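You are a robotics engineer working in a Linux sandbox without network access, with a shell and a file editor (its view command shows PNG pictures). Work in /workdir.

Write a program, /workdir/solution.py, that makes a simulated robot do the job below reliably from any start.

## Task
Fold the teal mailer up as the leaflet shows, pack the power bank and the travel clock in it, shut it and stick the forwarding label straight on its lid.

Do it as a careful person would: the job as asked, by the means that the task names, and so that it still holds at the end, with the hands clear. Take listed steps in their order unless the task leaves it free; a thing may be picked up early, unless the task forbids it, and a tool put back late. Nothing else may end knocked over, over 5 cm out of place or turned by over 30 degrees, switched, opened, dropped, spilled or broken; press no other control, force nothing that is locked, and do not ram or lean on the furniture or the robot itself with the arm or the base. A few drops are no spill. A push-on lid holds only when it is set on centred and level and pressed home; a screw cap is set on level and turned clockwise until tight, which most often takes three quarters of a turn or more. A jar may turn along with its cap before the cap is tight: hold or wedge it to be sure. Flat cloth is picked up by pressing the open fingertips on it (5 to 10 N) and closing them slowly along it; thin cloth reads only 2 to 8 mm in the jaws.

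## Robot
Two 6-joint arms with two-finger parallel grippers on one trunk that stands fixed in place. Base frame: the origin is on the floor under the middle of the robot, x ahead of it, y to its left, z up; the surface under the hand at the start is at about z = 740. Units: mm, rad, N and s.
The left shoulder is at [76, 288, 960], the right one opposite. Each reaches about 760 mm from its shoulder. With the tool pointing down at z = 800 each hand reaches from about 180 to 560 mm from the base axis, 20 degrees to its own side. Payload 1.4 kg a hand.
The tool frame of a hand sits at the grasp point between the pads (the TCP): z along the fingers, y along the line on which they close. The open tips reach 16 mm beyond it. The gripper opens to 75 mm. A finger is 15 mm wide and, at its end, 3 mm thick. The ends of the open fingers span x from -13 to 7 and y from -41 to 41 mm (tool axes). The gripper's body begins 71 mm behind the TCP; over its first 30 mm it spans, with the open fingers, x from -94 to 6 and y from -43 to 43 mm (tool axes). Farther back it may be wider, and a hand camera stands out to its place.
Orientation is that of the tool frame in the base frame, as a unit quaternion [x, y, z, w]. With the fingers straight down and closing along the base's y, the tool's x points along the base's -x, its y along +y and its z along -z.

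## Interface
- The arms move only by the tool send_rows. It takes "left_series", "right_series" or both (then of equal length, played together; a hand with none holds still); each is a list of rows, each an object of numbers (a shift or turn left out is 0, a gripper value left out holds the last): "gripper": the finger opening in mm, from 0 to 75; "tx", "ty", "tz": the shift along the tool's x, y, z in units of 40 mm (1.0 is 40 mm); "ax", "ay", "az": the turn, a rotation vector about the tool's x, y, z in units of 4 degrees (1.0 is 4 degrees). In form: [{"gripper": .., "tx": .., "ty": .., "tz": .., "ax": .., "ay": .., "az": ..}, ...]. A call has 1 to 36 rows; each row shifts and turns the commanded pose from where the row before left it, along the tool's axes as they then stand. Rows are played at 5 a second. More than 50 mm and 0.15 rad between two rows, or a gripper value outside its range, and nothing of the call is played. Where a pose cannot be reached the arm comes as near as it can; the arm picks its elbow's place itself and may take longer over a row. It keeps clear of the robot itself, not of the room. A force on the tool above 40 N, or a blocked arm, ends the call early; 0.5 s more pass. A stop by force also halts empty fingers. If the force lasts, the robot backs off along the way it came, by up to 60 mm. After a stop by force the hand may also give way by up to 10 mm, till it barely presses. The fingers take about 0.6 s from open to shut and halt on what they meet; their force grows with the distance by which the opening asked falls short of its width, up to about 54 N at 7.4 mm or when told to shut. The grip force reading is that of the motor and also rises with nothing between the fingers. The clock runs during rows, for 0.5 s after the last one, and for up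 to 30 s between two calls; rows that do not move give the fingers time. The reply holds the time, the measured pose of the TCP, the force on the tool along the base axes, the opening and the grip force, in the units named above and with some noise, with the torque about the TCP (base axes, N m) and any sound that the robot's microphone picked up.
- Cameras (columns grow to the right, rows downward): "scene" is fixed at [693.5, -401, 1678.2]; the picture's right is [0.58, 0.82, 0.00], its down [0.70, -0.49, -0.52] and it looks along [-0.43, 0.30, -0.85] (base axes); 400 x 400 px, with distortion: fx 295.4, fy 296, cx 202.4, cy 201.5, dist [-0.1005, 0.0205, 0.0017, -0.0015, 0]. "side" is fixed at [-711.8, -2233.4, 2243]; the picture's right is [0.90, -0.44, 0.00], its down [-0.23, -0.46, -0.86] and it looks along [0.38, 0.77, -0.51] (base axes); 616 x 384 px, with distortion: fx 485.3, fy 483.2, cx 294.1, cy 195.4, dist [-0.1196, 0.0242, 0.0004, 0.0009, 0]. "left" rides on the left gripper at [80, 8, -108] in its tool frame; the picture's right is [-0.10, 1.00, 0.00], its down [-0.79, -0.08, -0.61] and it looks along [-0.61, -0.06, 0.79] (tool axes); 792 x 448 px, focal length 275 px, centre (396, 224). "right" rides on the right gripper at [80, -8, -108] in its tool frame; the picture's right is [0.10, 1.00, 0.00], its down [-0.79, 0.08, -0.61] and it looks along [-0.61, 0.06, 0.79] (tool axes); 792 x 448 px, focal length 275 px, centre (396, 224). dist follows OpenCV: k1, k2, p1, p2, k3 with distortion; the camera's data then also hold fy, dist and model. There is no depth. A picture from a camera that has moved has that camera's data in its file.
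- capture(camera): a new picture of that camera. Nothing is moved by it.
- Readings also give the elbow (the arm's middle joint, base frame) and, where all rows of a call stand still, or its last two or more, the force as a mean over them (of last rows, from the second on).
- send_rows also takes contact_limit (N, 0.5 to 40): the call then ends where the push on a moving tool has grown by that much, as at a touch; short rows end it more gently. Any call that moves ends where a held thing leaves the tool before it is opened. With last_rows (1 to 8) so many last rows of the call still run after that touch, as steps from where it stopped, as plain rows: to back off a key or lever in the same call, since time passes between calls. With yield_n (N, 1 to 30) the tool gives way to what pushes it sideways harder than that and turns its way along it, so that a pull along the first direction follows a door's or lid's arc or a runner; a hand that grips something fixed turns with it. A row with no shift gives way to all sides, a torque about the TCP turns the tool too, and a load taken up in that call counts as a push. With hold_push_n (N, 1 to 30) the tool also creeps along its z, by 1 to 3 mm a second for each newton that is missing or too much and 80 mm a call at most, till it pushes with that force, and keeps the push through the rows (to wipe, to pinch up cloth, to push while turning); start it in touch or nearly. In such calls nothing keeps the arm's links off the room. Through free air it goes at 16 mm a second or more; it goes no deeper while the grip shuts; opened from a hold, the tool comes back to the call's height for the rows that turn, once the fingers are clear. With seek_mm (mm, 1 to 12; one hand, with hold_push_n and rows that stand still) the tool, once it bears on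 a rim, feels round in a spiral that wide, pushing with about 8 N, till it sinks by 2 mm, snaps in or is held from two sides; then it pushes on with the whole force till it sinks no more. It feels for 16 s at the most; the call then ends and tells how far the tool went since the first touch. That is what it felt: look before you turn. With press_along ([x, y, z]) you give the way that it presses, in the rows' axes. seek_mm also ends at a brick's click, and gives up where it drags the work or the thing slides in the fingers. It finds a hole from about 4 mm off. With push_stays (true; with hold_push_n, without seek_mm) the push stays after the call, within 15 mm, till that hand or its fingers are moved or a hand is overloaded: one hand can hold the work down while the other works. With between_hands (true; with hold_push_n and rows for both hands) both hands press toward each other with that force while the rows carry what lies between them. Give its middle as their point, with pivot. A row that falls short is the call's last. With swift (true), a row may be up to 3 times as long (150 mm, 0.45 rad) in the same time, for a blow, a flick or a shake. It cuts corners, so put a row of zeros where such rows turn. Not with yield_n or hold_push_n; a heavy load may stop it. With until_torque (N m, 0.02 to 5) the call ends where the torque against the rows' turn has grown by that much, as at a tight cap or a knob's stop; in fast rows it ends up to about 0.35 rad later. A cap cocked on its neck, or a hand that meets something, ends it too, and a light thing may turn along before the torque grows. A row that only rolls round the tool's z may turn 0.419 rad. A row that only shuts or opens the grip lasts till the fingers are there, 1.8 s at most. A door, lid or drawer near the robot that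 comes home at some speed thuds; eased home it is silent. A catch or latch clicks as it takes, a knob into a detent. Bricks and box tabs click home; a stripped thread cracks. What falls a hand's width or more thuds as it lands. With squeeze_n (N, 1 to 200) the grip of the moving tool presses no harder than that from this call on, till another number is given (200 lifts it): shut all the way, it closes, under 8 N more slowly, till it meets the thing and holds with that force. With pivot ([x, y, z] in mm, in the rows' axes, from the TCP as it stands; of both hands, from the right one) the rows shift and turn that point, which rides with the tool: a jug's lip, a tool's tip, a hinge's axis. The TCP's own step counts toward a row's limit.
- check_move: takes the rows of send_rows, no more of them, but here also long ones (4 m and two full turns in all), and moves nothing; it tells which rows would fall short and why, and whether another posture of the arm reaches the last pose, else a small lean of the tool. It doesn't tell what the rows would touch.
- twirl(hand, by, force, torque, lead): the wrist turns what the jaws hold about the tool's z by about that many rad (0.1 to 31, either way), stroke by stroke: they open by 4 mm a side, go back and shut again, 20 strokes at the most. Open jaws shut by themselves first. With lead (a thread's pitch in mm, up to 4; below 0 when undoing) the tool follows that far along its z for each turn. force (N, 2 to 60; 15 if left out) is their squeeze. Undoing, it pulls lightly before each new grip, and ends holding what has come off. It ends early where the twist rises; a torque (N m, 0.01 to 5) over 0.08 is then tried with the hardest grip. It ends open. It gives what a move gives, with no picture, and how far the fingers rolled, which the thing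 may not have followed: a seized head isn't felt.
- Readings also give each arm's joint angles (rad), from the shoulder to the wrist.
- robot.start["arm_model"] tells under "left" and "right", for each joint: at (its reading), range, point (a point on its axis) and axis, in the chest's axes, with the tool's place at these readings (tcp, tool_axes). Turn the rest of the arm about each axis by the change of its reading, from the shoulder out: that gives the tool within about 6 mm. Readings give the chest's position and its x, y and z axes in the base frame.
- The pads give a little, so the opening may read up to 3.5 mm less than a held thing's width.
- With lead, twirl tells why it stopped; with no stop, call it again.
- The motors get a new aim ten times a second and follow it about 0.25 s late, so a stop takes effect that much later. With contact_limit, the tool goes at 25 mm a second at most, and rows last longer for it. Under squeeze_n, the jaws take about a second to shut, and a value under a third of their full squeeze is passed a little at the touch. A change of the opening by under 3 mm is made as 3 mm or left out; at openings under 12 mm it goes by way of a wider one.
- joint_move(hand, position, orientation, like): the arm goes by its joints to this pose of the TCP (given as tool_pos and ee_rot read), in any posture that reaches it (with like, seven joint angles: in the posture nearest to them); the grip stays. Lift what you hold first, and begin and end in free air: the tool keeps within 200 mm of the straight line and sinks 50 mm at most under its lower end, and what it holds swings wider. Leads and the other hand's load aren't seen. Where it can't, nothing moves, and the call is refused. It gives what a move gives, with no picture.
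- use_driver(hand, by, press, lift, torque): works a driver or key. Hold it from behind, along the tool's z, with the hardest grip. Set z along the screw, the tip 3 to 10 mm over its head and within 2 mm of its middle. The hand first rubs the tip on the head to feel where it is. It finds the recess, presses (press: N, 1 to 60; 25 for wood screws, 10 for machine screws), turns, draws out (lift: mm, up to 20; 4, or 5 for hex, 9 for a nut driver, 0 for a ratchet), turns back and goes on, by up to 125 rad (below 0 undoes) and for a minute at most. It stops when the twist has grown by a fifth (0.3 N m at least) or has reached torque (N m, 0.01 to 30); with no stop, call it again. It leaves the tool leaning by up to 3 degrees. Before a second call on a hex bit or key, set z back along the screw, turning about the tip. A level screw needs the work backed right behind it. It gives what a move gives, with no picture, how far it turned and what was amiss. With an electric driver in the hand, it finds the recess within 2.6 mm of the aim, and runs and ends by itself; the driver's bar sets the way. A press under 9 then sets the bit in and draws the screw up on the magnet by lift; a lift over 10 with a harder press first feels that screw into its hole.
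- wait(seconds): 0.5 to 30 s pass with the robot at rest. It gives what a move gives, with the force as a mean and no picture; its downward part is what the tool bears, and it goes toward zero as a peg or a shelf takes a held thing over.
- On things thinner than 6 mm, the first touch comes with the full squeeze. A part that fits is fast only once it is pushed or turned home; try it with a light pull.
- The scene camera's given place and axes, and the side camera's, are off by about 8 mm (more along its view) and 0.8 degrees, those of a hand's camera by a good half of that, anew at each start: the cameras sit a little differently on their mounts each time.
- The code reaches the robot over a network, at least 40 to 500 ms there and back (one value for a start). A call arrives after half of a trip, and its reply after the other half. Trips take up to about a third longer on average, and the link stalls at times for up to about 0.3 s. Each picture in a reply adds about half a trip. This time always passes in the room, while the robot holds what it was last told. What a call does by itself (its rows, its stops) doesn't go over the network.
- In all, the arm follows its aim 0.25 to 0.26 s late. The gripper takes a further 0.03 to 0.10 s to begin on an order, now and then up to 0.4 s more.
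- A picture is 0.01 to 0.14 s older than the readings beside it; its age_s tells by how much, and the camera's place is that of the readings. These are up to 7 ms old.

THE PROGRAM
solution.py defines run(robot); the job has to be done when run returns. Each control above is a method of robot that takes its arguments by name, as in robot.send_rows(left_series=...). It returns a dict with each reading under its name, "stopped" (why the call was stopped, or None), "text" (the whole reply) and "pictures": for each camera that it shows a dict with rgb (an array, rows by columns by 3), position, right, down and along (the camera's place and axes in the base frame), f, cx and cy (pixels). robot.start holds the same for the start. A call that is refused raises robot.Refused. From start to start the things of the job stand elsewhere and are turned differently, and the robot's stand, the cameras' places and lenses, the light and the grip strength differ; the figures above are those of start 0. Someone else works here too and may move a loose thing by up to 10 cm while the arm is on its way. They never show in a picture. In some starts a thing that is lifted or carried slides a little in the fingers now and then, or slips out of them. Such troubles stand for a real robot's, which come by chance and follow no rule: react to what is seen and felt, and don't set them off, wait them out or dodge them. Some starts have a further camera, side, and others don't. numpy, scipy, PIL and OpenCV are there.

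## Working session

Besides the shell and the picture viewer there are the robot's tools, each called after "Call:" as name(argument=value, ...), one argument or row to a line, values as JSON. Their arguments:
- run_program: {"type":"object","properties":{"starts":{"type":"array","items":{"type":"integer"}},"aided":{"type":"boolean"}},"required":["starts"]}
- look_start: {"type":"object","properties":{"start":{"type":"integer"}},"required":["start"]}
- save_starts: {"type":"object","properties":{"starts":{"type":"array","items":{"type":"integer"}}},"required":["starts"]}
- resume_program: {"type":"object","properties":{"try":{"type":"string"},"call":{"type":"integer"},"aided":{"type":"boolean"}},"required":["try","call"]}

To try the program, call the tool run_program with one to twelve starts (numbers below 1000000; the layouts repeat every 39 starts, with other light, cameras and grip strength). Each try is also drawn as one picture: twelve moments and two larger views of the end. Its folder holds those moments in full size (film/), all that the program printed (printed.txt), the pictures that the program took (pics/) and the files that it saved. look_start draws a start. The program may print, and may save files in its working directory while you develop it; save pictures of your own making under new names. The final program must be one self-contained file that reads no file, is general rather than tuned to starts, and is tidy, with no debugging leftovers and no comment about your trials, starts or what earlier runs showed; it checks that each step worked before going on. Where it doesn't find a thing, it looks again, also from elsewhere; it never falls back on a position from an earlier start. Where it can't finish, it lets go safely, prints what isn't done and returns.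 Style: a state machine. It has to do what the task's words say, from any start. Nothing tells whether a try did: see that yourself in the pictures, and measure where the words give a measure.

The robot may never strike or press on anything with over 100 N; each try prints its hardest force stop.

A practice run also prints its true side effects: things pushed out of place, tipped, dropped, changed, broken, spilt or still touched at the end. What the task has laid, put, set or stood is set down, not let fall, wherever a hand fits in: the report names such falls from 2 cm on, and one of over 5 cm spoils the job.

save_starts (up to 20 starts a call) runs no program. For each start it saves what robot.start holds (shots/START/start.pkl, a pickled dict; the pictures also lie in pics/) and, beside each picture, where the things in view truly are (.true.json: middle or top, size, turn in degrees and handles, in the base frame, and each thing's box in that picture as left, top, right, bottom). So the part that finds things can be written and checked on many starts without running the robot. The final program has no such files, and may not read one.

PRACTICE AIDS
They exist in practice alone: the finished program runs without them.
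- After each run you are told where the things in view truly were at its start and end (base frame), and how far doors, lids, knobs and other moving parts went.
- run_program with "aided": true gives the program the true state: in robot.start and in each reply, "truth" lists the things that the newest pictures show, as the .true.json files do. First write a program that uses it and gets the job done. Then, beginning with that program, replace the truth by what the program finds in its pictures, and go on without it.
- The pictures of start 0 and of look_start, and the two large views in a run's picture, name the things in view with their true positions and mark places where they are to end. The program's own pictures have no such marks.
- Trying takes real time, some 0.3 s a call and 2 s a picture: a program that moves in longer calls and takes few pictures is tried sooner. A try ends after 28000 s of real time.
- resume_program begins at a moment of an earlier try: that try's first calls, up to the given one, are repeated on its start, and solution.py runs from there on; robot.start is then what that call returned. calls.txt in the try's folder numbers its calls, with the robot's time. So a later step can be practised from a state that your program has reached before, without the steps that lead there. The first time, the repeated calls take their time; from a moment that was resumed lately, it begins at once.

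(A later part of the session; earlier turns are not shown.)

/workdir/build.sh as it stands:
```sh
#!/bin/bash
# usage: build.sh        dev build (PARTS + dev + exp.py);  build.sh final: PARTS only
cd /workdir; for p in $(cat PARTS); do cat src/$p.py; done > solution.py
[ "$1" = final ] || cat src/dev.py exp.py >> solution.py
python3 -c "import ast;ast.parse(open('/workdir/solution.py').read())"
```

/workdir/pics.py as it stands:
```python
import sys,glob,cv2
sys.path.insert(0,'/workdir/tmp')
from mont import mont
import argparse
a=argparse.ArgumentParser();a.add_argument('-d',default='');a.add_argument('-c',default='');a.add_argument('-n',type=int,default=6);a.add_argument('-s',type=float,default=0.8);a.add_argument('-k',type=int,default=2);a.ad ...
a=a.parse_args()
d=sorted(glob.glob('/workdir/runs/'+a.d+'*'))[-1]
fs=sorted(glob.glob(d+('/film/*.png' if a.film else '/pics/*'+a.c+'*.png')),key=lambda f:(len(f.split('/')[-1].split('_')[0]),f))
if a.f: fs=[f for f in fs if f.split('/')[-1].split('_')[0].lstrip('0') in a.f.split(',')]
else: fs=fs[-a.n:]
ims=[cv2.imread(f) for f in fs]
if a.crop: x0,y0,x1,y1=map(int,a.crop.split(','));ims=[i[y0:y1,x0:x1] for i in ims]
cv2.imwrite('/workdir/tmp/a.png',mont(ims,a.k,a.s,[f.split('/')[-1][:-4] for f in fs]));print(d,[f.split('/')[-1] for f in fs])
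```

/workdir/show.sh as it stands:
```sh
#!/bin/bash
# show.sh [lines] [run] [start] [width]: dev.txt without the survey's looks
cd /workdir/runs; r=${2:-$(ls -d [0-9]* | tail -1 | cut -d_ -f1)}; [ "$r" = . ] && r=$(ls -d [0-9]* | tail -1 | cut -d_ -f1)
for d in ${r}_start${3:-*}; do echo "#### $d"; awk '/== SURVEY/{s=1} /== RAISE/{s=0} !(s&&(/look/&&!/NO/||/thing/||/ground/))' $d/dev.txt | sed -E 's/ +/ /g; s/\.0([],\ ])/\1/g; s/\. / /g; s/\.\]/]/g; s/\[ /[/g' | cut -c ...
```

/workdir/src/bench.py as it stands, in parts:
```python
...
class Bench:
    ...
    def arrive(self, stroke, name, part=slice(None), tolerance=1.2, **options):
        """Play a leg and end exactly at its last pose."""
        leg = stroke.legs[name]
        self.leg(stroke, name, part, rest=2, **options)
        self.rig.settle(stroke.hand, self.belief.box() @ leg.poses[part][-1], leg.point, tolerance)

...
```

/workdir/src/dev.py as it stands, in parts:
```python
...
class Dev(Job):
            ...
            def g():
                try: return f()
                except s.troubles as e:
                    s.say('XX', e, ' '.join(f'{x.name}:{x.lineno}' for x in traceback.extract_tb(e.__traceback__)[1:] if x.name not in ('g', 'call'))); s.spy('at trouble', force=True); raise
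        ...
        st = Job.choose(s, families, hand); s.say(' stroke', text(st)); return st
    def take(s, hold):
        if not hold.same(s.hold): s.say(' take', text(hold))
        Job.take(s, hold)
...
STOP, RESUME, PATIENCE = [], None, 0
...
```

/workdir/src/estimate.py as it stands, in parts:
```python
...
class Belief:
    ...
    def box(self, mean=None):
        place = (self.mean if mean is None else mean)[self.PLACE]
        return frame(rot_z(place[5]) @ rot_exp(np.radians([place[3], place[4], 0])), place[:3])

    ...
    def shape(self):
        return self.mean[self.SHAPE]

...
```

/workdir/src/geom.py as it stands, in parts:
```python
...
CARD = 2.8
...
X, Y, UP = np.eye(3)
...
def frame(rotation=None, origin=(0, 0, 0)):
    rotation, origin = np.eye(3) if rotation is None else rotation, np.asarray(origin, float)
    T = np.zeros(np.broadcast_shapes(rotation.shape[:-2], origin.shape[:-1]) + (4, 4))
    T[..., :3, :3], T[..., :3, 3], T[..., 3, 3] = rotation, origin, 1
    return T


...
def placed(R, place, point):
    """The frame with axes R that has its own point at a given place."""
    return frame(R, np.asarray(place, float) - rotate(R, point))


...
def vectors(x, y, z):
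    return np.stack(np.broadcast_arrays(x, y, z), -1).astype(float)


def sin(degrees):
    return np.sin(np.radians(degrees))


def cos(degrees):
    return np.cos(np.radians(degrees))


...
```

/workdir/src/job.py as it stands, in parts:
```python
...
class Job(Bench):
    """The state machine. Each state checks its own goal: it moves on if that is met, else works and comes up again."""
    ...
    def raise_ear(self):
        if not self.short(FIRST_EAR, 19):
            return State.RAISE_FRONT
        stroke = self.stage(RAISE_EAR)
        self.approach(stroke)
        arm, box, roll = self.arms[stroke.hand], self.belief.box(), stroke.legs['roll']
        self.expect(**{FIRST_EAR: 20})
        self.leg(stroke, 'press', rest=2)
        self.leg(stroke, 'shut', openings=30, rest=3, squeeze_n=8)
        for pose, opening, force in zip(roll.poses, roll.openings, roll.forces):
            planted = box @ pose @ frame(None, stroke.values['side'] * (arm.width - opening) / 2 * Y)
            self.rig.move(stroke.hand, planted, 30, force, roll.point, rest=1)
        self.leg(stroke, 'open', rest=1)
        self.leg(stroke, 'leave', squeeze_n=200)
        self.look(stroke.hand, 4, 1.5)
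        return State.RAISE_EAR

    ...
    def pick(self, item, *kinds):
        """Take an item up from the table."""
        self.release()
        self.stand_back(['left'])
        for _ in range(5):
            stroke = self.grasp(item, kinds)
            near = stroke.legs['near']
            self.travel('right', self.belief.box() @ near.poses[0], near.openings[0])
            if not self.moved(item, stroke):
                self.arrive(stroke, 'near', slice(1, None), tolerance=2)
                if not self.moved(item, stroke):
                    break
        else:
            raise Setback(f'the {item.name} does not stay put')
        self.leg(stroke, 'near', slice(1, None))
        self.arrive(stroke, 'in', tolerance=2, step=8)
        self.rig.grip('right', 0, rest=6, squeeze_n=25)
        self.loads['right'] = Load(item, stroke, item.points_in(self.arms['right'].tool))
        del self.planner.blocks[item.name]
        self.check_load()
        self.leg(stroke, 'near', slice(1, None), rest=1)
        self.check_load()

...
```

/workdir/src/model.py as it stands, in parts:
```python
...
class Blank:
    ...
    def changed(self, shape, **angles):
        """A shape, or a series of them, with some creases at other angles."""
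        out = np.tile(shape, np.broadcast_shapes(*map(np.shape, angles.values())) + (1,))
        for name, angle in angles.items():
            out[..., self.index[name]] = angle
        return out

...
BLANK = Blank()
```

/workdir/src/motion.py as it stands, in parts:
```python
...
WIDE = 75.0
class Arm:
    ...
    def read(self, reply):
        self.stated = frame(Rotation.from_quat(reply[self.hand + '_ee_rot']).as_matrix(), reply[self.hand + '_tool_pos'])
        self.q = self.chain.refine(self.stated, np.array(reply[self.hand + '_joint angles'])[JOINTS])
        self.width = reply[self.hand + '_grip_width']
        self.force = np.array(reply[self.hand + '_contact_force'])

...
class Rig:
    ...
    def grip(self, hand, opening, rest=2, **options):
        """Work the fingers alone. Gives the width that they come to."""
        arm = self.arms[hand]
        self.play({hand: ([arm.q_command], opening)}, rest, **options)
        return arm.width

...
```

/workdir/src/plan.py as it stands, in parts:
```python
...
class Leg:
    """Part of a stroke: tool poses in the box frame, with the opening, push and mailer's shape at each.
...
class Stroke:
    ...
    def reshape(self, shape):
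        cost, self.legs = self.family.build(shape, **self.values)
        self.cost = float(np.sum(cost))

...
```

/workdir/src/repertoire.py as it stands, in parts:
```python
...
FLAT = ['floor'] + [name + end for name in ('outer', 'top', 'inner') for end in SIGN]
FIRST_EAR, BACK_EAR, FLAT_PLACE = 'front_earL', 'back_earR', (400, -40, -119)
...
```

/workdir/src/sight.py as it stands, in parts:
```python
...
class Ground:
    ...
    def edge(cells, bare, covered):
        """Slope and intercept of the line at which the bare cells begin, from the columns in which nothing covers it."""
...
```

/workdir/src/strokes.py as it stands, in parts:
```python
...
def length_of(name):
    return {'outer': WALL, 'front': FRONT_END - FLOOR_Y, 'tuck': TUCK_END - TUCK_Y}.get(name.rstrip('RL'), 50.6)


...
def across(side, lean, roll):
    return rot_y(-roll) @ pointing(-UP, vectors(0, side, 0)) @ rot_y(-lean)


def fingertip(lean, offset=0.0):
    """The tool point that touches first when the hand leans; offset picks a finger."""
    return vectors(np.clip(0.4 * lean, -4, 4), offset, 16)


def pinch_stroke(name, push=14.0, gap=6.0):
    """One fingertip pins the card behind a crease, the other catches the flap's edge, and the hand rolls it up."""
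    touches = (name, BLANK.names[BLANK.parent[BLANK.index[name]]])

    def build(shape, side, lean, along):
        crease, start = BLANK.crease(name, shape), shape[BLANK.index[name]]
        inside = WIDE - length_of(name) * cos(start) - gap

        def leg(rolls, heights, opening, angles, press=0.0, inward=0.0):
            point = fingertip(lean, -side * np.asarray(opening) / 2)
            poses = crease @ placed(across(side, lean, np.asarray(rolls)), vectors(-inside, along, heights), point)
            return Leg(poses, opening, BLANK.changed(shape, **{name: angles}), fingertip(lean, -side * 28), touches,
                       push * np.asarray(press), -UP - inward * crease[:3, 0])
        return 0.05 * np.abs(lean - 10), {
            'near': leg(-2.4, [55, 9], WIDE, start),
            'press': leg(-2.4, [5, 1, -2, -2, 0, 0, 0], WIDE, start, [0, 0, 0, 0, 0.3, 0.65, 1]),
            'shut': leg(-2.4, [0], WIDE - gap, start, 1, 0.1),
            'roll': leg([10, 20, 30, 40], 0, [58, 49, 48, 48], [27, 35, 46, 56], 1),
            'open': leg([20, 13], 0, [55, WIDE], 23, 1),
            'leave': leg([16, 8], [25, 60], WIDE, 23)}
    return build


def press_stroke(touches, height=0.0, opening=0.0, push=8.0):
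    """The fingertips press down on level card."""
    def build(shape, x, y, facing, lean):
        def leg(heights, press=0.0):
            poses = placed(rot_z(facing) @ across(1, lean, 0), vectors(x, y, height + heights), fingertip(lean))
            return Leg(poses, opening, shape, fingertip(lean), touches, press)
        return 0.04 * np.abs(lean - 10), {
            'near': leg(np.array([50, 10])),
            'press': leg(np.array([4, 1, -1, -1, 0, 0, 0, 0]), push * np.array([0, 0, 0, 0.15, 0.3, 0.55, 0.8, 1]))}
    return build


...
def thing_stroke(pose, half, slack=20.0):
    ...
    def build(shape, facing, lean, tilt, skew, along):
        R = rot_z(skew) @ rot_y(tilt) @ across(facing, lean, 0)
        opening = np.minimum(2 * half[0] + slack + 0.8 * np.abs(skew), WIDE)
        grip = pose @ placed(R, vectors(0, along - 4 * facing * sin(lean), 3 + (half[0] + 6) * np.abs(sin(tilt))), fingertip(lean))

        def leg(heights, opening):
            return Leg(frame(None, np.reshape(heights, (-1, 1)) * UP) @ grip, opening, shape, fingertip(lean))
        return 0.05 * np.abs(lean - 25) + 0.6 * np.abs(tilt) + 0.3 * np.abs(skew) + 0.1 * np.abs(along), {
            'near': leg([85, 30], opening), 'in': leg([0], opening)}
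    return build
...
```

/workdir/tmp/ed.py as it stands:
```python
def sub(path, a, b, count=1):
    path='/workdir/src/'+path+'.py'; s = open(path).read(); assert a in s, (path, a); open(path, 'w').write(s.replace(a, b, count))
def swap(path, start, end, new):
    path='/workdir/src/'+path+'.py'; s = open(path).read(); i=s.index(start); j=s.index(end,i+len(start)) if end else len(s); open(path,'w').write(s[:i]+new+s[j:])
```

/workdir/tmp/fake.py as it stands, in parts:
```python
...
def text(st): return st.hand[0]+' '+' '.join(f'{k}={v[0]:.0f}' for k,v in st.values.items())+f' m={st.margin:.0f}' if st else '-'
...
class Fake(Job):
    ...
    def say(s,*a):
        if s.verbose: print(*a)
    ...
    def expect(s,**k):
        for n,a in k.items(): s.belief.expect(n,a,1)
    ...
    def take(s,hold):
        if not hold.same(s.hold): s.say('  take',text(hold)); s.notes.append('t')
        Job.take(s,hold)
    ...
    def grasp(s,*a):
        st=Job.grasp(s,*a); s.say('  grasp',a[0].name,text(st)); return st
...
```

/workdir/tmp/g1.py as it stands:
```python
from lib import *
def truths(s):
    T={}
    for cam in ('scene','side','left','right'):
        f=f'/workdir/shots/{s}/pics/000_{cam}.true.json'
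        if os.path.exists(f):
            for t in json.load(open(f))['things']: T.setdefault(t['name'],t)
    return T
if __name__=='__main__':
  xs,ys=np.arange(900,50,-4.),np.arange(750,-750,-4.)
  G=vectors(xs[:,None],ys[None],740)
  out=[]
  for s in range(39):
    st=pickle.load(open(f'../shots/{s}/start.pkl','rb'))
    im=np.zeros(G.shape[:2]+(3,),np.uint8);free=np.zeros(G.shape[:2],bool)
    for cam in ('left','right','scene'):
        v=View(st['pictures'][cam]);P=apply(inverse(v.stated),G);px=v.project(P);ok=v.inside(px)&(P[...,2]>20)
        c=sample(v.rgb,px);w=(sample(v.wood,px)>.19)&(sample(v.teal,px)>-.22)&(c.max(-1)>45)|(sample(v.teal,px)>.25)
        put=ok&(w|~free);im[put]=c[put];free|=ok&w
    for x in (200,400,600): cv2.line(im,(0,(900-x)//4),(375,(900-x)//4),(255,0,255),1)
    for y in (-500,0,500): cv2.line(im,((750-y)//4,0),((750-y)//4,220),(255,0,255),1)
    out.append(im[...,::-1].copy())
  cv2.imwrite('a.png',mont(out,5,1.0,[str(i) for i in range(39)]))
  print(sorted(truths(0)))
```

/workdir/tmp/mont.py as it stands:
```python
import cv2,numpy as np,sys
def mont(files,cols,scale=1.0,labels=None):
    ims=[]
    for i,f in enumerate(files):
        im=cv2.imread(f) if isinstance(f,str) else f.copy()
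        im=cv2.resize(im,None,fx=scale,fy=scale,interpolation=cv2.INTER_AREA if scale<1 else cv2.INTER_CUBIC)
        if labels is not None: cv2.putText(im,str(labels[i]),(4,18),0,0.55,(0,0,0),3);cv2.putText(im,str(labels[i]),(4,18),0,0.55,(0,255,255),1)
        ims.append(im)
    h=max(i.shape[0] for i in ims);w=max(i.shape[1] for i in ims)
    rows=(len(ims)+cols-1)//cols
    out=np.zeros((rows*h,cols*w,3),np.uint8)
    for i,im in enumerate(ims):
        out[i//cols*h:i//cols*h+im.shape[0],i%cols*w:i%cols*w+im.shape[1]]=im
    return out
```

Call:
resume_program(
  try="100_start24",
  call=150,
  aided=true,
)

```text
start 24: the program ran to its end; ended at 313 s after 3 calls; force stops 0; side effects: parcel bank is still touched; picture: runs/101_start24/film.png
truly, at the start (base frame, mm): teal mailer middle [384.0, -31.0, 741.0], turned -106.0 degrees; power bank middle [515.0, -336.0, 748.0], turned -32.0 degrees; teal mailer inside top [388.0, -32.0, 743.0], turned -106.0 degrees; travel clock middle [399.0, -296.0, 749.0], turned 58.0 degrees; forwarding label middle [595.0, 299.0, 815.0], turned -96.0 degrees; teal mailer right wall top middle [340.0, -179.0, 741.0], turned to -0.0 degrees (shut 90.0, open 0.0); teal mailer right inner wall middle [330.0, -212.0, 741.0], turned to 0.0 degrees (shut 90.0, open 0.0); teal mailer left front ear middle [332.0, 99.0, 741.0], turned to -0.0 degrees (shut 90.0, open 0.0); teal mailer right outer wall middle [350.0, -146.0, 741.0], turned to -0.0 degrees (shut 90.0, open 0.0); teal mailer front wall middle [300.0, -6.0, 741.0], turned to 0.0 degrees (shut 90.0, open 0.0); teal mailer left outer wall middle [418.0, 84.0, 741.0], turned to -0.0 degrees (shut 90.0, open 0.0); teal mailer right back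 ear middle [436.0, -161.0, 741.0], turned to -0.0 degrees (shut 90.0, open 0.0); teal mailer right front ear middle [270.0, -112.0, 741.0], turned to -0.0 degrees (shut 90.0, open 0.0); teal mailer left wall top middle [428.0, 118.0, 741.0], turned to -0.0 degrees (shut 90.0, open 0.0); teal mailer left inner wall middle [437.0, 151.0, 741.0], turned to 0.0 degrees (shut 90.0, open 0.0); teal mailer left back ear middle [498.0, 50.0, 741.0], turned to 0.0 degrees (shut 90.0, open 0.0)
truly, at the end (base frame, mm): teal mailer middle [383.0, -36.0, 742.0], turned -106.0 degrees; power bank middle [515.0, -336.0, 749.0], turned -32.0 degrees; teal mailer inside top [387.0, -38.0, 743.0], turned -106.0 degrees; travel clock middle [388.0, -462.0, 749.0], turned 65.0 degrees; forwarding label middle [595.0, 299.0, 815.0], turned -96.0 degrees; teal mailer right lid wing middle [525.0, -180.0, 742.0], turned to 0.0 degrees (shut 90.0, open 0.0); teal mailer right back ear middle [437.0, -166.0, 742.0], turned to 0.0 degrees (shut 90.0, open 0.0); teal mailer right inner wall middle [333.0, -219.0, 742.0], turned to 0.0 degrees (shut 90.0, open 0.0); teal mailer right wall top middle [342.0, -186.0, 742.0], turned to -0.0 degrees (shut 90.0, open 0.0); teal mailer right outer wall middle [351.0, -152.0, 742.0], turned to 0.0 degrees (shut 90.0, open 0.0); teal mailer lid middle [551.0, -83.0, 742.0], turned to 0.0 degrees (shut 90.0, open 0.0); teal mailer tuck flap middle [631.0, -106.0, 742.0], turned to 0.0 degrees (shut 90.0, open 0.0); teal mailer back wall middle [468.0, -60.0, 742.0], turned to -0.0 degrees (shut 90.0, open 0.0); teal mailer right front ear middle [270.0, -119.0, 742.0], turned to 0.1 degrees (shut 90.0, open 0.0); teal mailer left front ear middle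 [329.0, 91.0, 751.0], turned to 22.6 degrees (shut 90.0, open 0.0); teal mailer left lid wing middle [579.0, 13.0, 742.0], turned to 0.0 degrees (shut 90.0, open 0.0)
truly, parts that move: teal mailer right wall top turns from 90 (shut) to 0 (open) degrees: -0 at the start, -0 to -0 on the way, -0 at the end; teal mailer right inner wall turns from 90 (shut) to 0 (open) degrees: 0 at the start, 0 to 0 on the way, 0 at the end; teal mailer left front ear turns from 90 (shut) to 0 (open) degrees: -0 at the start, -0 to 58.9 on the way, 22.6 at the end; teal mailer right outer wall turns from 90 (shut) to 0 (open) degrees: -0 at the start, -0 to 0.1 on the way, 0 at the end; teal mailer front wall turns from 90 (shut) to 0 (open) degrees: 0 at the start, 0 to 0 on the way, 0 at the end; teal mailer left outer wall turns from 90 (shut) to 0 (open) degrees: -0 at the start, -0 to 0.4 on the way, 0 at the end; teal mailer right back ear turns from 90 (shut) to 0 (open) degrees: -0 at the start, -0 to -0 on the way, 0 at the end; teal mailer right front ear turns from 90 (shut) to 0 (open) degrees: -0 at the start, -0 to 0.1 on the way, 0.1 at the end
```

```bash
cd /workdir && ./show.sh 5 . '*' 400; python3 pics.py -c right -n 1 -s 1
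```

```text
#### 101_start24
 trial(job); job.say('end', f'cpu {time.process_time():.0f} clock {job.rig.robot.clock:.0f}')
 File "solution.py", line 2843, in trial
 job.say(x['right_tool_pos'], x['right_ee_rot'], x['right_grip_width'], x['right_gripper_force'], r.truth['power bank'])
KeyError: 'right_tool_pos'

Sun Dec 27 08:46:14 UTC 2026
/workdir/runs/101_start24 ['183_right.png']
```

View /workdir/tmp/a.png

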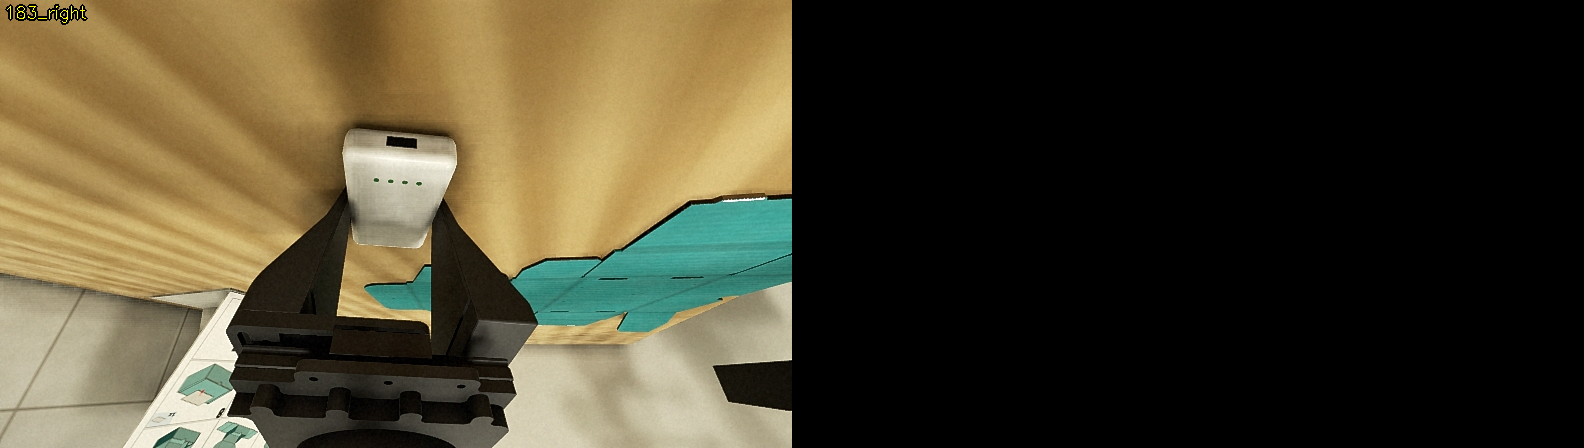

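```bash
cd /workdir/tmp && cat > e1.py <<'EOF'
from ed import *
swap('strokes','def pinch_stroke','def press_stroke','''def pinch_stroke(name, push=12.0, gap=6.0):
    """One fingertip bears on the card behind a crease and slides up to it; the other rolls the flap up by its edge."""
    length, touches = length_of(name), (name, BLANK.names[BLANK.parent[BLANK.index[name]]])

    def build(shape, side, lean, along):
        crease, start = BLANK.crease(name, shape), shape[BLANK.index[name]]
        caught = length * sin(start) + CARD / 2

        def leg(rolls, heights, opening, press=0.0, inward=0.0, free=0.0):
            rolls, span = np.asarray(rolls, float), np.maximum(opening, length - 2)
            angles = np.degrees(np.arcsin(np.minimum((span * sin(rolls) + caught * cos(rolls)) / length, 0.95)))
            inner = length * cos(angles) + caught * sin(rolls) - (span - free) * cos(rolls)
            poses = crease @ placed(across(side, lean, rolls), vectors(inner, along, heights), fingertip(lean, -side * span / 2))
            return Leg(poses, opening, BLANK.changed(shape, **{name: angles}), fingertip(lean, -side * 28), touches,
                       push * np.asarray(press), -UP - inward * crease[:3, 0])
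        rolls = np.array([0, 3, 7, 11, 15, 19, 24, 30, 36, 42]) * (1 - start / 80)
        return 0.05 * np.abs(lean - 10), {
            'near': leg(-2.4, [55, 9], WIDE, free=gap),
            'press': leg(-2.4, [5, 1, -2, -2, 0, 0, 0], WIDE, [0, 0, 0, 0, 0.3, 0.65, 1], free=gap),
            'shut': leg([-2.4], 0, WIDE - gap - 3, 1, 0.15),
            'roll': leg(rolls, 0, np.maximum(63 - 3 * np.arange(10), 45), 1, 0.15),
            'open': leg([20, 13], 0, np.array([55, WIDE]), 0.7, free=np.array([0, gap])),
            'leave': leg([13, 8], [25, 60], WIDE, free=gap)}
    return build


''')
swap('job','''        arm, box, roll = self.arms[stroke.hand], self.belief.box(), stroke.legs['roll']''','''        self.leg(stroke, 'open', rest=1)''','''        self.expect(**{FIRST_EAR: 20})
        self.leg(stroke, 'press', rest=2)
        self.leg(stroke, 'shut', rest=3, squeeze_n=13)
        self.leg(stroke, 'roll', angle=7, rest=2)
''')
sub('strokes',"3 + (half[0] + 6) * np.abs(sin(tilt))","(half[0] + 6) * np.abs(sin(tilt))")
sub('strokes','''        def leg(heights, opening):
            return Leg(frame(None, np.reshape(heights, (-1, 1)) * UP) @ grip, opening, shape, fingertip(lean))''','''        def leg(heights, press=0.0):
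            return Leg(frame(None, np.reshape(heights, (-1, 1)) * UP) @ grip, opening, shape, fingertip(lean), FLAT, press)''')
sub('strokes',"'near': leg([85, 30], opening), 'in': leg([0], opening)}","'near': leg([85, 30]), 'in': leg([5, 0], np.array([0, 2]))}")
sub('job',"self.arrive(stroke, 'in', tolerance=2, step=8)\n        self.rig.grip('right', 0","self.leg(stroke, 'in', step=8, rest=2)\n        self.rig.grip('right', 0")
sub('dev',"    def take(s, hold):","    def grasp(s, *a):\n        st = Job.grasp(s, *a); s.say(' grasp', text(st)); return st\n    def take(s, hold):")
EOF
python3 e1.py; grep -n "FLAT\b" ../src/*.py | cut -c1-140; cd ..; cat > exp.py <<'EOF'
STOP=['ROLL_SIDES']; Dev.SPY=True; PATIENCE=1
EOF
./build.sh; cd tmp; STOP=FOLD_BACK python3 fake.py 3 | tail -3
```

```text
../src/repertoire.py:18:FLAT = ['floor'] + [name + end for name in ('outer', 'top', 'inner') for end in SIGN]
../src/repertoire.py:24:FLAP_HOLD = [Family(press_stroke(FLAT, opening=50.0, push=10.0), x=(80, 120), y=[0], facing=ROUND, lean=(10, 25))]
../src/strokes.py:240:            return Leg(frame(None, np.reshape(heights, (-1, 1)) * UP) @ grip, opening, shape, fingertip(lean), FLAT, pTraceback (most recent call last):
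  File "/workdir/tmp/fake.py", line 80, in <module>
    for n in [int(x) for x in a if x!='-v'] or range(39): j=one(n,v)
                                                            ~~~^^^^^
  File "/workdir/tmp/fake.py", line 74, in one
    t=time.process_time(); j=Fake(n,verbose); err=''
                             ~~~~^^^^^^^^^^^
  File "/workdir/tmp/fake.py", line 42, in __init__
    s.planner.ground=ground(s,st); s.state=State.RAISE_EAR; s.least={}
                     ~~~~~~^^^^^^
  File "/workdir/tmp/fake.py", line 15, in ground
    free=g.room>0; i0=int((g.near-60)/6); j0=int((g.right+780)/6)
                           ~~~~~~^~~
TypeError: unsupported operand type(s) for -: 'tuple' and 'int'
```

```bash
cd /workdir/tmp && cat fake.py; cat all.sh
```

```text
from g1 import *
import time, traceback
class FLens(Lens):
    def __init__(s,p):
        Lens.__init__(s,p); s.k=list(p.get('dist',[0]*5))
    def project(s,P):
        f=P[...,:2]/np.maximum(P[...,2:],1); r=np.minimum((f**2).sum(-1,keepdims=True),1.5)
        return f*(1+s.k[0]*r+s.k[1]*r*r)*s.focal+s.centre
class FShot:
    def __init__(s,p):
        s.lens=FLens(p); s.camera=frame(np.array([p['right'],p['down'],p['along']]).T,p['position']); s.image=np.ascontiguousarray(p['rgb'][...,:3])
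    def hidden(s,P): return np.zeros(P.shape[:-1],bool)
def ground(job,st):
    g=Ground([FShot(p) for p in st['pictures'].values()],job.belief.box()@BLANK.frames(job.belief.shape),job.planner.blocks.values())
    free=g.room>0; i0=int((g.near-60)/6); j0=int((g.right+780)/6)
    free[:int((470-60)/6),:int((500+780)/6)]=True
    g.room=6*ndimage.distance_transform_edt(ndimage.binary_fill_holes(free)); g.right=min(g.right,-520); g.near=min(g.near,310); return g
class FRig(Rig):
    heard=property(lambda s:'click click',lambda s,v:None)
    calls=rows=shots=0
    def play(s,moves,rest=0,**o):
        s.calls+=1
        for h,(c,op) in moves.items():
            a=s.arms[h]; st=a.even(c,op); s.rows+=len(st)+rest; a.q=a.q_command=st[-1][0]; a.width=a.opening=st[-1][1]
        return True
    def shot(s,h): s.shots+=1; return Shot(s.arms[h],s.arms[h].q,[a.balls[0] for a in s.arms.values()])
Arm.commands=lambda s,path,forces=None,point=None: np.array(path).reshape(-1,6)
class Robot:
    class Refused(Exception): pass
def text(st): return st.hand[0]+' '+' '.join(f'{k}={v[0]:.0f}' for k,v in st.values.items())+f' m={st.margin:.0f}' if st else '-'
RESULT=dict(front_earL=24)
class Fake(Job):
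    def __init__(s,n,verbose):
        r=Robot(); r.start=st=pickle.load(open(f'/workdir/shots/{n}/start.pkl','rb')); Job.__init__(s,r); s.rig.__class__=FRig; s.verbose=verbose; s.notes=[]; s.n=n
        s.T=T=truths(n); m=T['teal mailer']; s.belief.put((*m['centre'][:2],m['yaw']),1,1)
        for i in s.items:
            t=T[i.name]; i.pose=frame(rot_z(t['yaw']),(*t['centre'][:2],TABLE_Z)); s.planner.blocks[i.name]=i.block
        l,f=T['forwarding label'],T.get('label feeder')
        away=np.subtract(l['centre'],f['centre']) if f else rot_z(l['yaw']-90)[:,0]
        yaw=max((l['yaw']+k for k in (90,270)),key=lambda a:rot_z(a)[:2,0]@away[:2])
        s.label.pose=frame(rot_z(yaw),(*l['centre'][:2],FEEDER_TOP)); s.planner.blocks['feeder']=Block(s.label.pose@frame(None,(-49,0,-38)),(60,60,38))
        s.planner.ground=ground(s,st); s.state=State.RAISE_EAR; s.least={}
        for h in HANDS: s.rig.move(h,frame(DOWN,s.HOME*(1,SIDE[h],1)),WIDE)
    def say(s,*a):
        if s.verbose: print(*a)
    def step(s,state):
        s.say('==',state.name,f'{time.process_time():.0f}s',s.rig.calls); s.pending=state; s.visits[state]+=1
        if state.name==os.environ.get('STOP'): return State.DONE
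        if s.visits[state]>14: raise Setback('loop')
        return getattr(s,state.name.lower())()
    def notice(s,*a): pass
    def inspect(s,*a): pass
    def shut_on(s,*a): pass
    def check_load(s): pass
    def spot(s,t,shots): s.planner.blocks.setdefault(t.name,t.block) if t is not s.label else 0; return True
    def inside(s,item,shot):
        x=-SLOT if not s.packed else SLOT; s.packed[item.name]=np.array([(x+d,0,17) for d in range(-20,20)]); return True
    def label_error(s):
        s.gaze('right',apply(s.belief.box(),LABEL_PLACE)); return np.eye(4)
    def expect(s,**k):
        for n,a in k.items(): s.belief.expect(n,a,1)
    def choose(s,f,h):
        st=Job.choose(s,f,h); s.say('  stroke',text(st)); s.least[s.pending.name]=min(s.least.get(s.pending.name,99),st.margin); return st
    def take(s,hold):
        if not hold.same(s.hold): s.say('  take',text(hold)); s.notes.append('t')
        Job.take(s,hold)
    def carry(s,p,*a): b=s.belief.place; s.notes.append('s'); Job.carry(s,p,*a); s.say('  carry',b,p,s.belief.place)
    def drag(s,p): b=s.belief.place; s.notes.append('d'); Job.drag(s,p); s.say('  drag',b,p,s.belief.place)
    def set_aside(s):
        i=s.loads['right'].thing; Job.set_aside(s); s.say('  parked',i.name,i.pose[:2,3]); s.notes.append('P')
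    def grasp(s,*a):
        st=Job.grasp(s,*a); s.say('  grasp',a[0].name,text(st)); return st
def one(n,verbose=False):
    t=time.process_time(); j=Fake(n,verbose); err=''
    try: j.run()
    except Exception as e: err=f'{j.pending.name}: {e} '+' '.join(f'{x.name}' for x in traceback.extract_tb(e.__traceback__)[3:])
    print(n,f'{time.process_time()-t:.0f}s calls {j.rig.calls}+{j.rig.shots} rows {j.rig.rows}',dict(Counter(j.notes)),{k:round(float(v),1) for k,v in j.least.items() if v<4},err,flush=True); return j
if __name__=='__main__':
    a=sys.argv[1:]; v='-v' in a
    for n in [int(x) for x in a if x!='-v'] or range(39): j=one(n,v)
#!/bin/bash
cd /workdir/tmp; export OMP_NUM_THREADS=1 OPENBLAS_NUM_THREADS=1
L=${@:-$(seq 0 38)}; echo $L | tr ' ' '\n' | xargs -P 2 -n 1 python3 fake.py > all.txt 2>&1; sort -n all.txt | cut -c1-200
```

```bash
cd /workdir/tmp && python3 - <<'EOF'
s=open('fake.py').read()
s=s.replace("free=g.room>0; i0=int((g.near-60)/6); j0=int((g.right+780)/6)","free=g.room>0")
s=s.replace("g.right=min(g.right,-520); g.near=min(g.near,310); return g","g.right=(0,min(np.polyval(g.right,450),-520)); g.near=(0,min(np.polyval(g.near,0),310)); return g")
open('fake.py','w').write(s)
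from ed import *
sub('strokes',"fingertip(lean), FLAT, press)","fingertip(lean), ('floor',), press)")
EOF
cd ..; ./build.sh; cd tmp; STOP=FOLD_BACK python3 fake.py 3 | tail -3
```

```text
3 4s calls 66+15 rows 777 {'P': 2, 'd': 2, 't': 1} {} 
```

Call:
run_program(
  starts=[24,6,3],
  aided=true,
)

```text
start 24: the program ran to its end; ended at 554 s after 226 calls; force stops 2, the hardest at 40 N; side effects: parcel right back ear is still touched; picture: runs/102_start24/film.png
truly, at the start (base frame, mm): teal mailer middle [384.0, -31.0, 741.0], turned -106.0 degrees; power bank middle [515.0, -336.0, 748.0], turned -32.0 degrees; teal mailer inside top [388.0, -32.0, 743.0], turned -106.0 degrees; travel clock middle [399.0, -296.0, 749.0], turned 58.0 degrees; forwarding label middle [595.0, 299.0, 815.0], turned -96.0 degrees; teal mailer right wall top middle [340.0, -179.0, 741.0], turned to -0.0 degrees (shut 90.0, open 0.0); teal mailer right inner wall middle [330.0, -212.0, 741.0], turned to 0.0 degrees (shut 90.0, open 0.0); teal mailer left front ear middle [332.0, 99.0, 741.0], turned to -0.0 degrees (shut 90.0, open 0.0); teal mailer right outer wall middle [350.0, -146.0, 741.0], turned to -0.0 degrees (shut 90.0, open 0.0); teal mailer front wall middle [300.0, -6.0, 741.0], turned to 0.0 degrees (shut 90.0, open 0.0); teal mailer left outer wall middle [418.0, 84.0, 741.0], turned to -0.0 degrees (shut 90.0, open 0.0); teal mailer right back ear middle [436.0, -161.0, 741.0], turned to -0.0 degrees (shut 90.0, open 0.0); teal mailer right front ear middle [270.0, -112.0, 741.0], turned to -0.0 degrees (shut 90.0, open 0.0); teal mailer left wall top middle [428.0, 118.0, 741.0], turned to -0.0 degrees (shut 90.0, open 0.0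); teal mailer left inner wall middle [437.0, 151.0, 741.0], turned to 0.0 degrees (shut 90.0, open 0.0); teal mailer left back ear middle [498.0, 50.0, 741.0], turned to 0.0 degrees (shut 90.0, open 0.0)
truly, at the end (base frame, mm): teal mailer middle [367.0, -16.0, 758.0], turned -112.0 degrees; power bank middle [506.0, -402.0, 748.0], turned -115.0 degrees; teal mailer inside top [371.0, -17.0, 759.0], turned -112.0 degrees; travel clock middle [388.0, -462.0, 749.0], turned 65.0 degrees; forwarding label middle [595.0, 299.0, 815.0], turned -96.0 degrees; teal mailer right back ear middle [360.0, -131.0, 765.0], turned to -30.1 degrees (shut 90.0, open 0.0); teal mailer right wall top middle [309.0, -158.0, 742.0], turned to 0.2 degrees (shut 90.0, open 0.0); teal mailer right outer wall middle [322.0, -125.0, 742.0], turned to 10.5 degrees (shut 90.0, open 0.0); teal mailer right inner wall middle [296.0, -189.0, 742.0], turned to -0.0 degrees (shut 90.0, open 0.0); teal mailer right lid wing middle [285.0, -101.0, 802.0], turned to 1.0 degrees (shut 90.0, open 0.0); teal mailer right front ear middle [266.0, -95.0, 768.0], turned to -22.5 degrees (shut 90.0, open 0.0); teal mailer back wall middle [393.0, -30.0, 775.0], turned to 147.4 degrees (shut 90.0, open 0.0); teal mailer lid middle [323.0, -10.0, 821.0], turned to -0.6 degrees (shut 90.0, open 0.0); teal mailer front wall middle [315.0, 0.0, 788.0], turned to 95.0 degrees (shut 90.0, open 0.0); teal mailer tuck flap middle [255.0, 9.0, 864.0], turned to 0.9 degrees (shut 90.0, open 0.0); teal mailer left back ear middle [440.0, 63.0, 803.0], turned to -27.6 degrees (shut 90.0, open 0.0)
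truly, parts that move: teal mailer right wall top turns from 90 (shut) to 0 (open) degrees: -0 at the start, -0 to 0.2 on the way, 0.2 at the end; teal mailer right inner wall turns from 90 (shut) to 0 (open) degrees: 0 at the start, 0 to 0 on the way, -0 at the end; teal mailer left front ear turns from 90 (shut) to 0 (open) degrees: -0 at the start, -44.4 to 49.1 on the way, -20.4 at the end; teal mailer right outer wall turns from 90 (shut) to 0 (open) degrees: -0 at the start, -0 to 10.5 on the way, 10.5 at the end; teal mailer front wall turns from 90 (shut) to 0 (open) degrees: 0 at the start, 0 to 153 on the way, 95 at the end; teal mailer left outer wall turns from 90 (shut) to 0 (open) degrees: -0 at the start, -0 to 1.1 on the way, -0 at the end; teal mailer right back ear turns from 90 (shut) to 0 (open) degrees: -0 at the start, -30.1 to 49.2 on the way, -30.1 at the end; teal mailer right front ear turns from 90 (shut) to 0 (open) degrees: -0 at the start, -44.2 to 0.1 on the way, -22.5 at the end

start 6: the program ran to its end; ended at 504 s after 266 calls; force stops 1, the hardest at 40 N; side effects: parcel front is still touched; picture: runs/102_start6/film.png
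truly, at the start (base frame, mm): teal mailer middle [368.0, -40.0, 741.0], turned -69.0 degrees; power bank middle [574.0, -422.0, 748.0], turned 136.0 degrees; teal mailer inside top [372.0, -38.0, 743.0], turned -69.0 degrees; travel clock middle [410.0, -395.0, 749.0], turned -167.0 degrees; forwarding label middle [415.0, 307.0, 815.0], turned -52.0 degrees; teal mailer left front ear middle [248.0, 31.0, 741.0], turned to -0.0 degrees (shut 90.0, open 0.0); teal mailer left outer wall middle [325.0, 72.0, 741.0], turned to -0.0 degrees (shut 90.0, open 0.0); teal mailer left wall top middle [312.0, 105.0, 741.0], turned to -0.0 degrees (shut 90.0, open 0.0); teal mailer left inner wall middle [300.0, 137.0, 741.0], turned to 0.0 degrees (shut 90.0, open 0.0); teal mailer front wall middle [287.0, -71.0, 741.0], turned to 0.0 degrees (shut 90.0, open 0.0); teal mailer left back ear middle [409.0, 94.0, 741.0], turned to 0.0 degrees (shut 90.0, open 0.0); teal mailer back wall middle [451.0, -8.0, 741.0], turned to -0.0 degrees (shut 90.0, open 0.0); teal mailer left lid wing middle [495.0, 117.0, 741.0], turned to 0.0 degrees (shut 90.0, open 0.0); teal mailer right front ear middle [328.0, -174.0, 741.0], turned to -0.0 degrees (shut 90.0, open 0.0); teal mailer right outer wall middle [412.0, -151.0, 741.0], turned to -0.0 degrees (shut 90.0, open 0.0); teal mailer lid middle [531.0, 24.0, 741.0], turned to 0.0 degrees (shut 90.0, open 0.0)
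truly, at the end (base frame, mm): teal mailer middle [447.0, 21.0, 741.0], turned -120.0 degrees; power bank middle [574.0, -422.0, 748.0], turned 136.0 degrees; teal mailer inside top [451.0, 19.0, 743.0], turned -120.0 degrees; travel clock middle [410.0, -395.0, 749.0], turned -167.0 degrees; forwarding label middle [415.0, 307.0, 815.0], turned -52.0 degrees; teal mailer front wall middle [397.0, 50.0, 773.0], turned to 88.1 degrees (shut 90.0, open 0.0); teal mailer left front ear middle [446.0, 148.0, 771.0], turned to -13.4 degrees (shut 90.0, open 0.0); teal mailer right front ear middle [377.0, -36.0, 772.0], turned to 90.6 degrees (shut 90.0, open 0.0); teal mailer left outer wall middle [507.0, 126.0, 742.0], turned to 0.0 degrees (shut 90.0, open 0.0); teal mailer right outer wall middle [388.0, -83.0, 742.0], turned to 0.4 degrees (shut 90.0, open 0.0); teal mailer right wall top middle [371.0, -113.0, 742.0], turned to 0.9 degrees (shut 90.0, open 0.0); teal mailer left wall top middle [524.0, 156.0, 742.0], turned to 0.4 degrees (shut 90.0, open 0.0); teal mailer back wall middle [507.0, -13.0, 771.0], turned to 66.4 degrees (shut 90.0, open 0.0); teal mailer right back ear middle [443.0, -79.0, 779.0], turned to 79.4 degrees (shut 90.0, open 0.0); teal mailer right inner wall middle [354.0, -143.0, 743.0], turned to 1.0 degrees (shut 90.0, open 0.0); teal mailer left back ear middle [564.0, 81.0, 768.0], turned to -8.1 degrees (shut 90.0, open 0.0)
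truly, parts that move: teal mailer left front ear turns from 90 (shut) to 0 (open) degrees: -0 at the start, -38.4 to 49.5 on the way, -13.4 at the end; teal mailer left outer wall turns from 90 (shut) to 0 (open) degrees: -0 at the start, -0 to 1.3 on the way, 0 at the end; teal mailer left wall top turns from 90 (shut) to 0 (open) degrees: -0 at the start, -0.1 to 1.3 on the way, 0.4 at the end; teal mailer left inner wall turns from 90 (shut) to 0 (open) degrees: 0 at the start, -0.1 to 0.3 on the way, -0.1 at the end; teal mailer front wall turns from 90 (shut) to 0 (open) degrees: 0 at the start, 0 to 151.6 on the way, 88.1 at the end; teal mailer left back ear turns from 90 (shut) to 0 (open) degrees: 0 at the start, -23.2 to 1.3 on the way, -8.1 at the end; teal mailer back wall turns from 90 (shut) to 0 (open) degrees: -0 at the start, -4.6 to 146.8 on the way, 66.4 at the end; teal mailer left lid wing turns from 90 (shut) to 0 (open) degrees: 0 at the start, 0 to 1.3 on the way, 1 at the end

start 3: the program ran to its end; ended at 508 s after 257 calls; force stops 0; side effects: none; picture: runs/102_start3/film.png
truly, at the start (base frame, mm): teal mailer middle [458.0, 48.0, 741.0], turned -90.0 degrees; power bank middle [457.0, -260.0, 748.0], turned -92.0 degrees; teal mailer inside top [462.0, 48.0, 743.0], turned -90.0 degrees; travel clock middle [588.0, -161.0, 749.0], turned -71.0 degrees; forwarding label middle [588.0, 305.0, 815.0], turned -66.0 degrees; teal mailer left front ear middle [371.0, 157.0, 741.0], turned to -0.0 degrees (shut 90.0, open 0.0); teal mailer front wall middle [371.0, 47.0, 741.0], turned to 0.0 degrees (shut 90.0, open 0.0); teal mailer left outer wall middle [457.0, 168.0, 741.0], turned to -0.0 degrees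 (shut 90.0, open 0.0); teal mailer left wall top middle [457.0, 203.0, 741.0], turned to -0.0 degrees (shut 90.0, open 0.0); teal mailer left inner wall middle [457.0, 237.0, 741.0], turned to 0.0 degrees (shut 90.0, open 0.0); teal mailer right front ear middle [373.0, -63.0, 741.0], turned to -0.0 degrees (shut 90.0, open 0.0); teal mailer left back ear middle [544.0, 159.0, 741.0], turned to 0.0 degrees (shut 90.0, open 0.0); teal mailer right outer wall middle [459.0, -72.0, 741.0], turned to -0.0 degrees (shut 90.0, open 0.0); teal mailer back wall middle [546.0, 49.0, 741.0], turned to -0.0 degrees (shut 90.0, open 0.0); teal mailer right wall top middle [460.0, -107.0, 741.0], turned to -0.0 degrees (shut 90.0, open 0.0); teal mailer right back ear middle [546.0, -61.0, 741.0], turned to -0.0 degrees (shut 90.0, open 0.0)
truly, at the end (base frame, mm): teal mailer middle [416.0, 1.0, 741.0], turned -104.0 degrees; power bank middle [508.0, -408.0, 748.0], turned -112.0 degrees; teal mailer inside top [420.0, 0.0, 743.0], turned -104.0 degrees; travel clock middle [352.0, -446.0, 749.0], turned -112.0 degrees; forwarding label middle [588.0, 305.0, 815.0], turned -66.0 degrees; teal mailer front wall middle [359.0, 16.0, 773.0], turned to 86.1 degrees (shut 90.0, open 0.0); teal mailer right front ear middle [362.0, -73.0, 773.0], turned to 88.0 degrees (shut 90.0, open 0.0); teal mailer right outer wall middle [386.0, -115.0, 742.0], turned to 0.5 degrees (shut 90.0, open 0.0); teal mailer right wall top middle [378.0, -149.0, 742.0], turned to 0.9 degrees (shut 90.0, open 0.0); teal mailer right back ear middle [448.0, -120.0, 771.0], turned to 2.4 degrees (shut 90.0, open 0.0); teal mailer back wall middle [476.0, -14.0, 773.0], turned to 78.5 degrees (shut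 90.0, open 0.0); teal mailer left front ear middle [383.0, 123.0, 771.0], turned to -6.8 degrees (shut 90.0, open 0.0); teal mailer right lid wing middle [468.0, -115.0, 858.0], turned to 1.0 degrees (shut 90.0, open 0.0); teal mailer lid middle [493.0, -18.0, 857.0], turned to 0.3 degrees (shut 90.0, open 0.0); teal mailer right inner wall middle [369.0, -182.0, 744.0], turned to 1.1 degrees (shut 90.0, open 0.0); teal mailer left outer wall middle [445.0, 118.0, 742.0], turned to 0.0 degrees (shut 90.0, open 0.0)
truly, parts that move: teal mailer left front ear turns from 90 (shut) to 0 (open) degrees: -0 at the start, -34.6 to 48.1 on the way, -6.8 at the end; teal mailer front wall turns from 90 (shut) to 0 (open) degrees: 0 at the start, 0 to 150.3 on the way, 86.1 at the end; teal mailer left outer wall turns from 90 (shut) to 0 (open) degrees: -0 at the start, -0.1 to 1.4 on the way, 0 at the end; teal mailer left wall top turns from 90 (shut) to 0 (open) degrees: -0 at the start, -0.1 to 1.3 on the way, 0.5 at the end; teal mailer left inner wall turns from 90 (shut) to 0 (open) degrees: 0 at the start, 0 to 0.6 on the way, 0.2 at the end; teal mailer right front ear turns from 90 (shut) to 0 (open) degrees: -0 at the start, -33.7 to 162.8 on the way, 88 at the end; teal mailer left back ear turns from 90 (shut) to 0 (open) degrees: 0 at the start, -25.3 to 1.3 on the way, -9.3 at the end; teal mailer right outer wall turns from 90 (shut) to 0 (open) degrees: -0 at the start, -0 to 5.1 on the way, 0.5 at the end
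```

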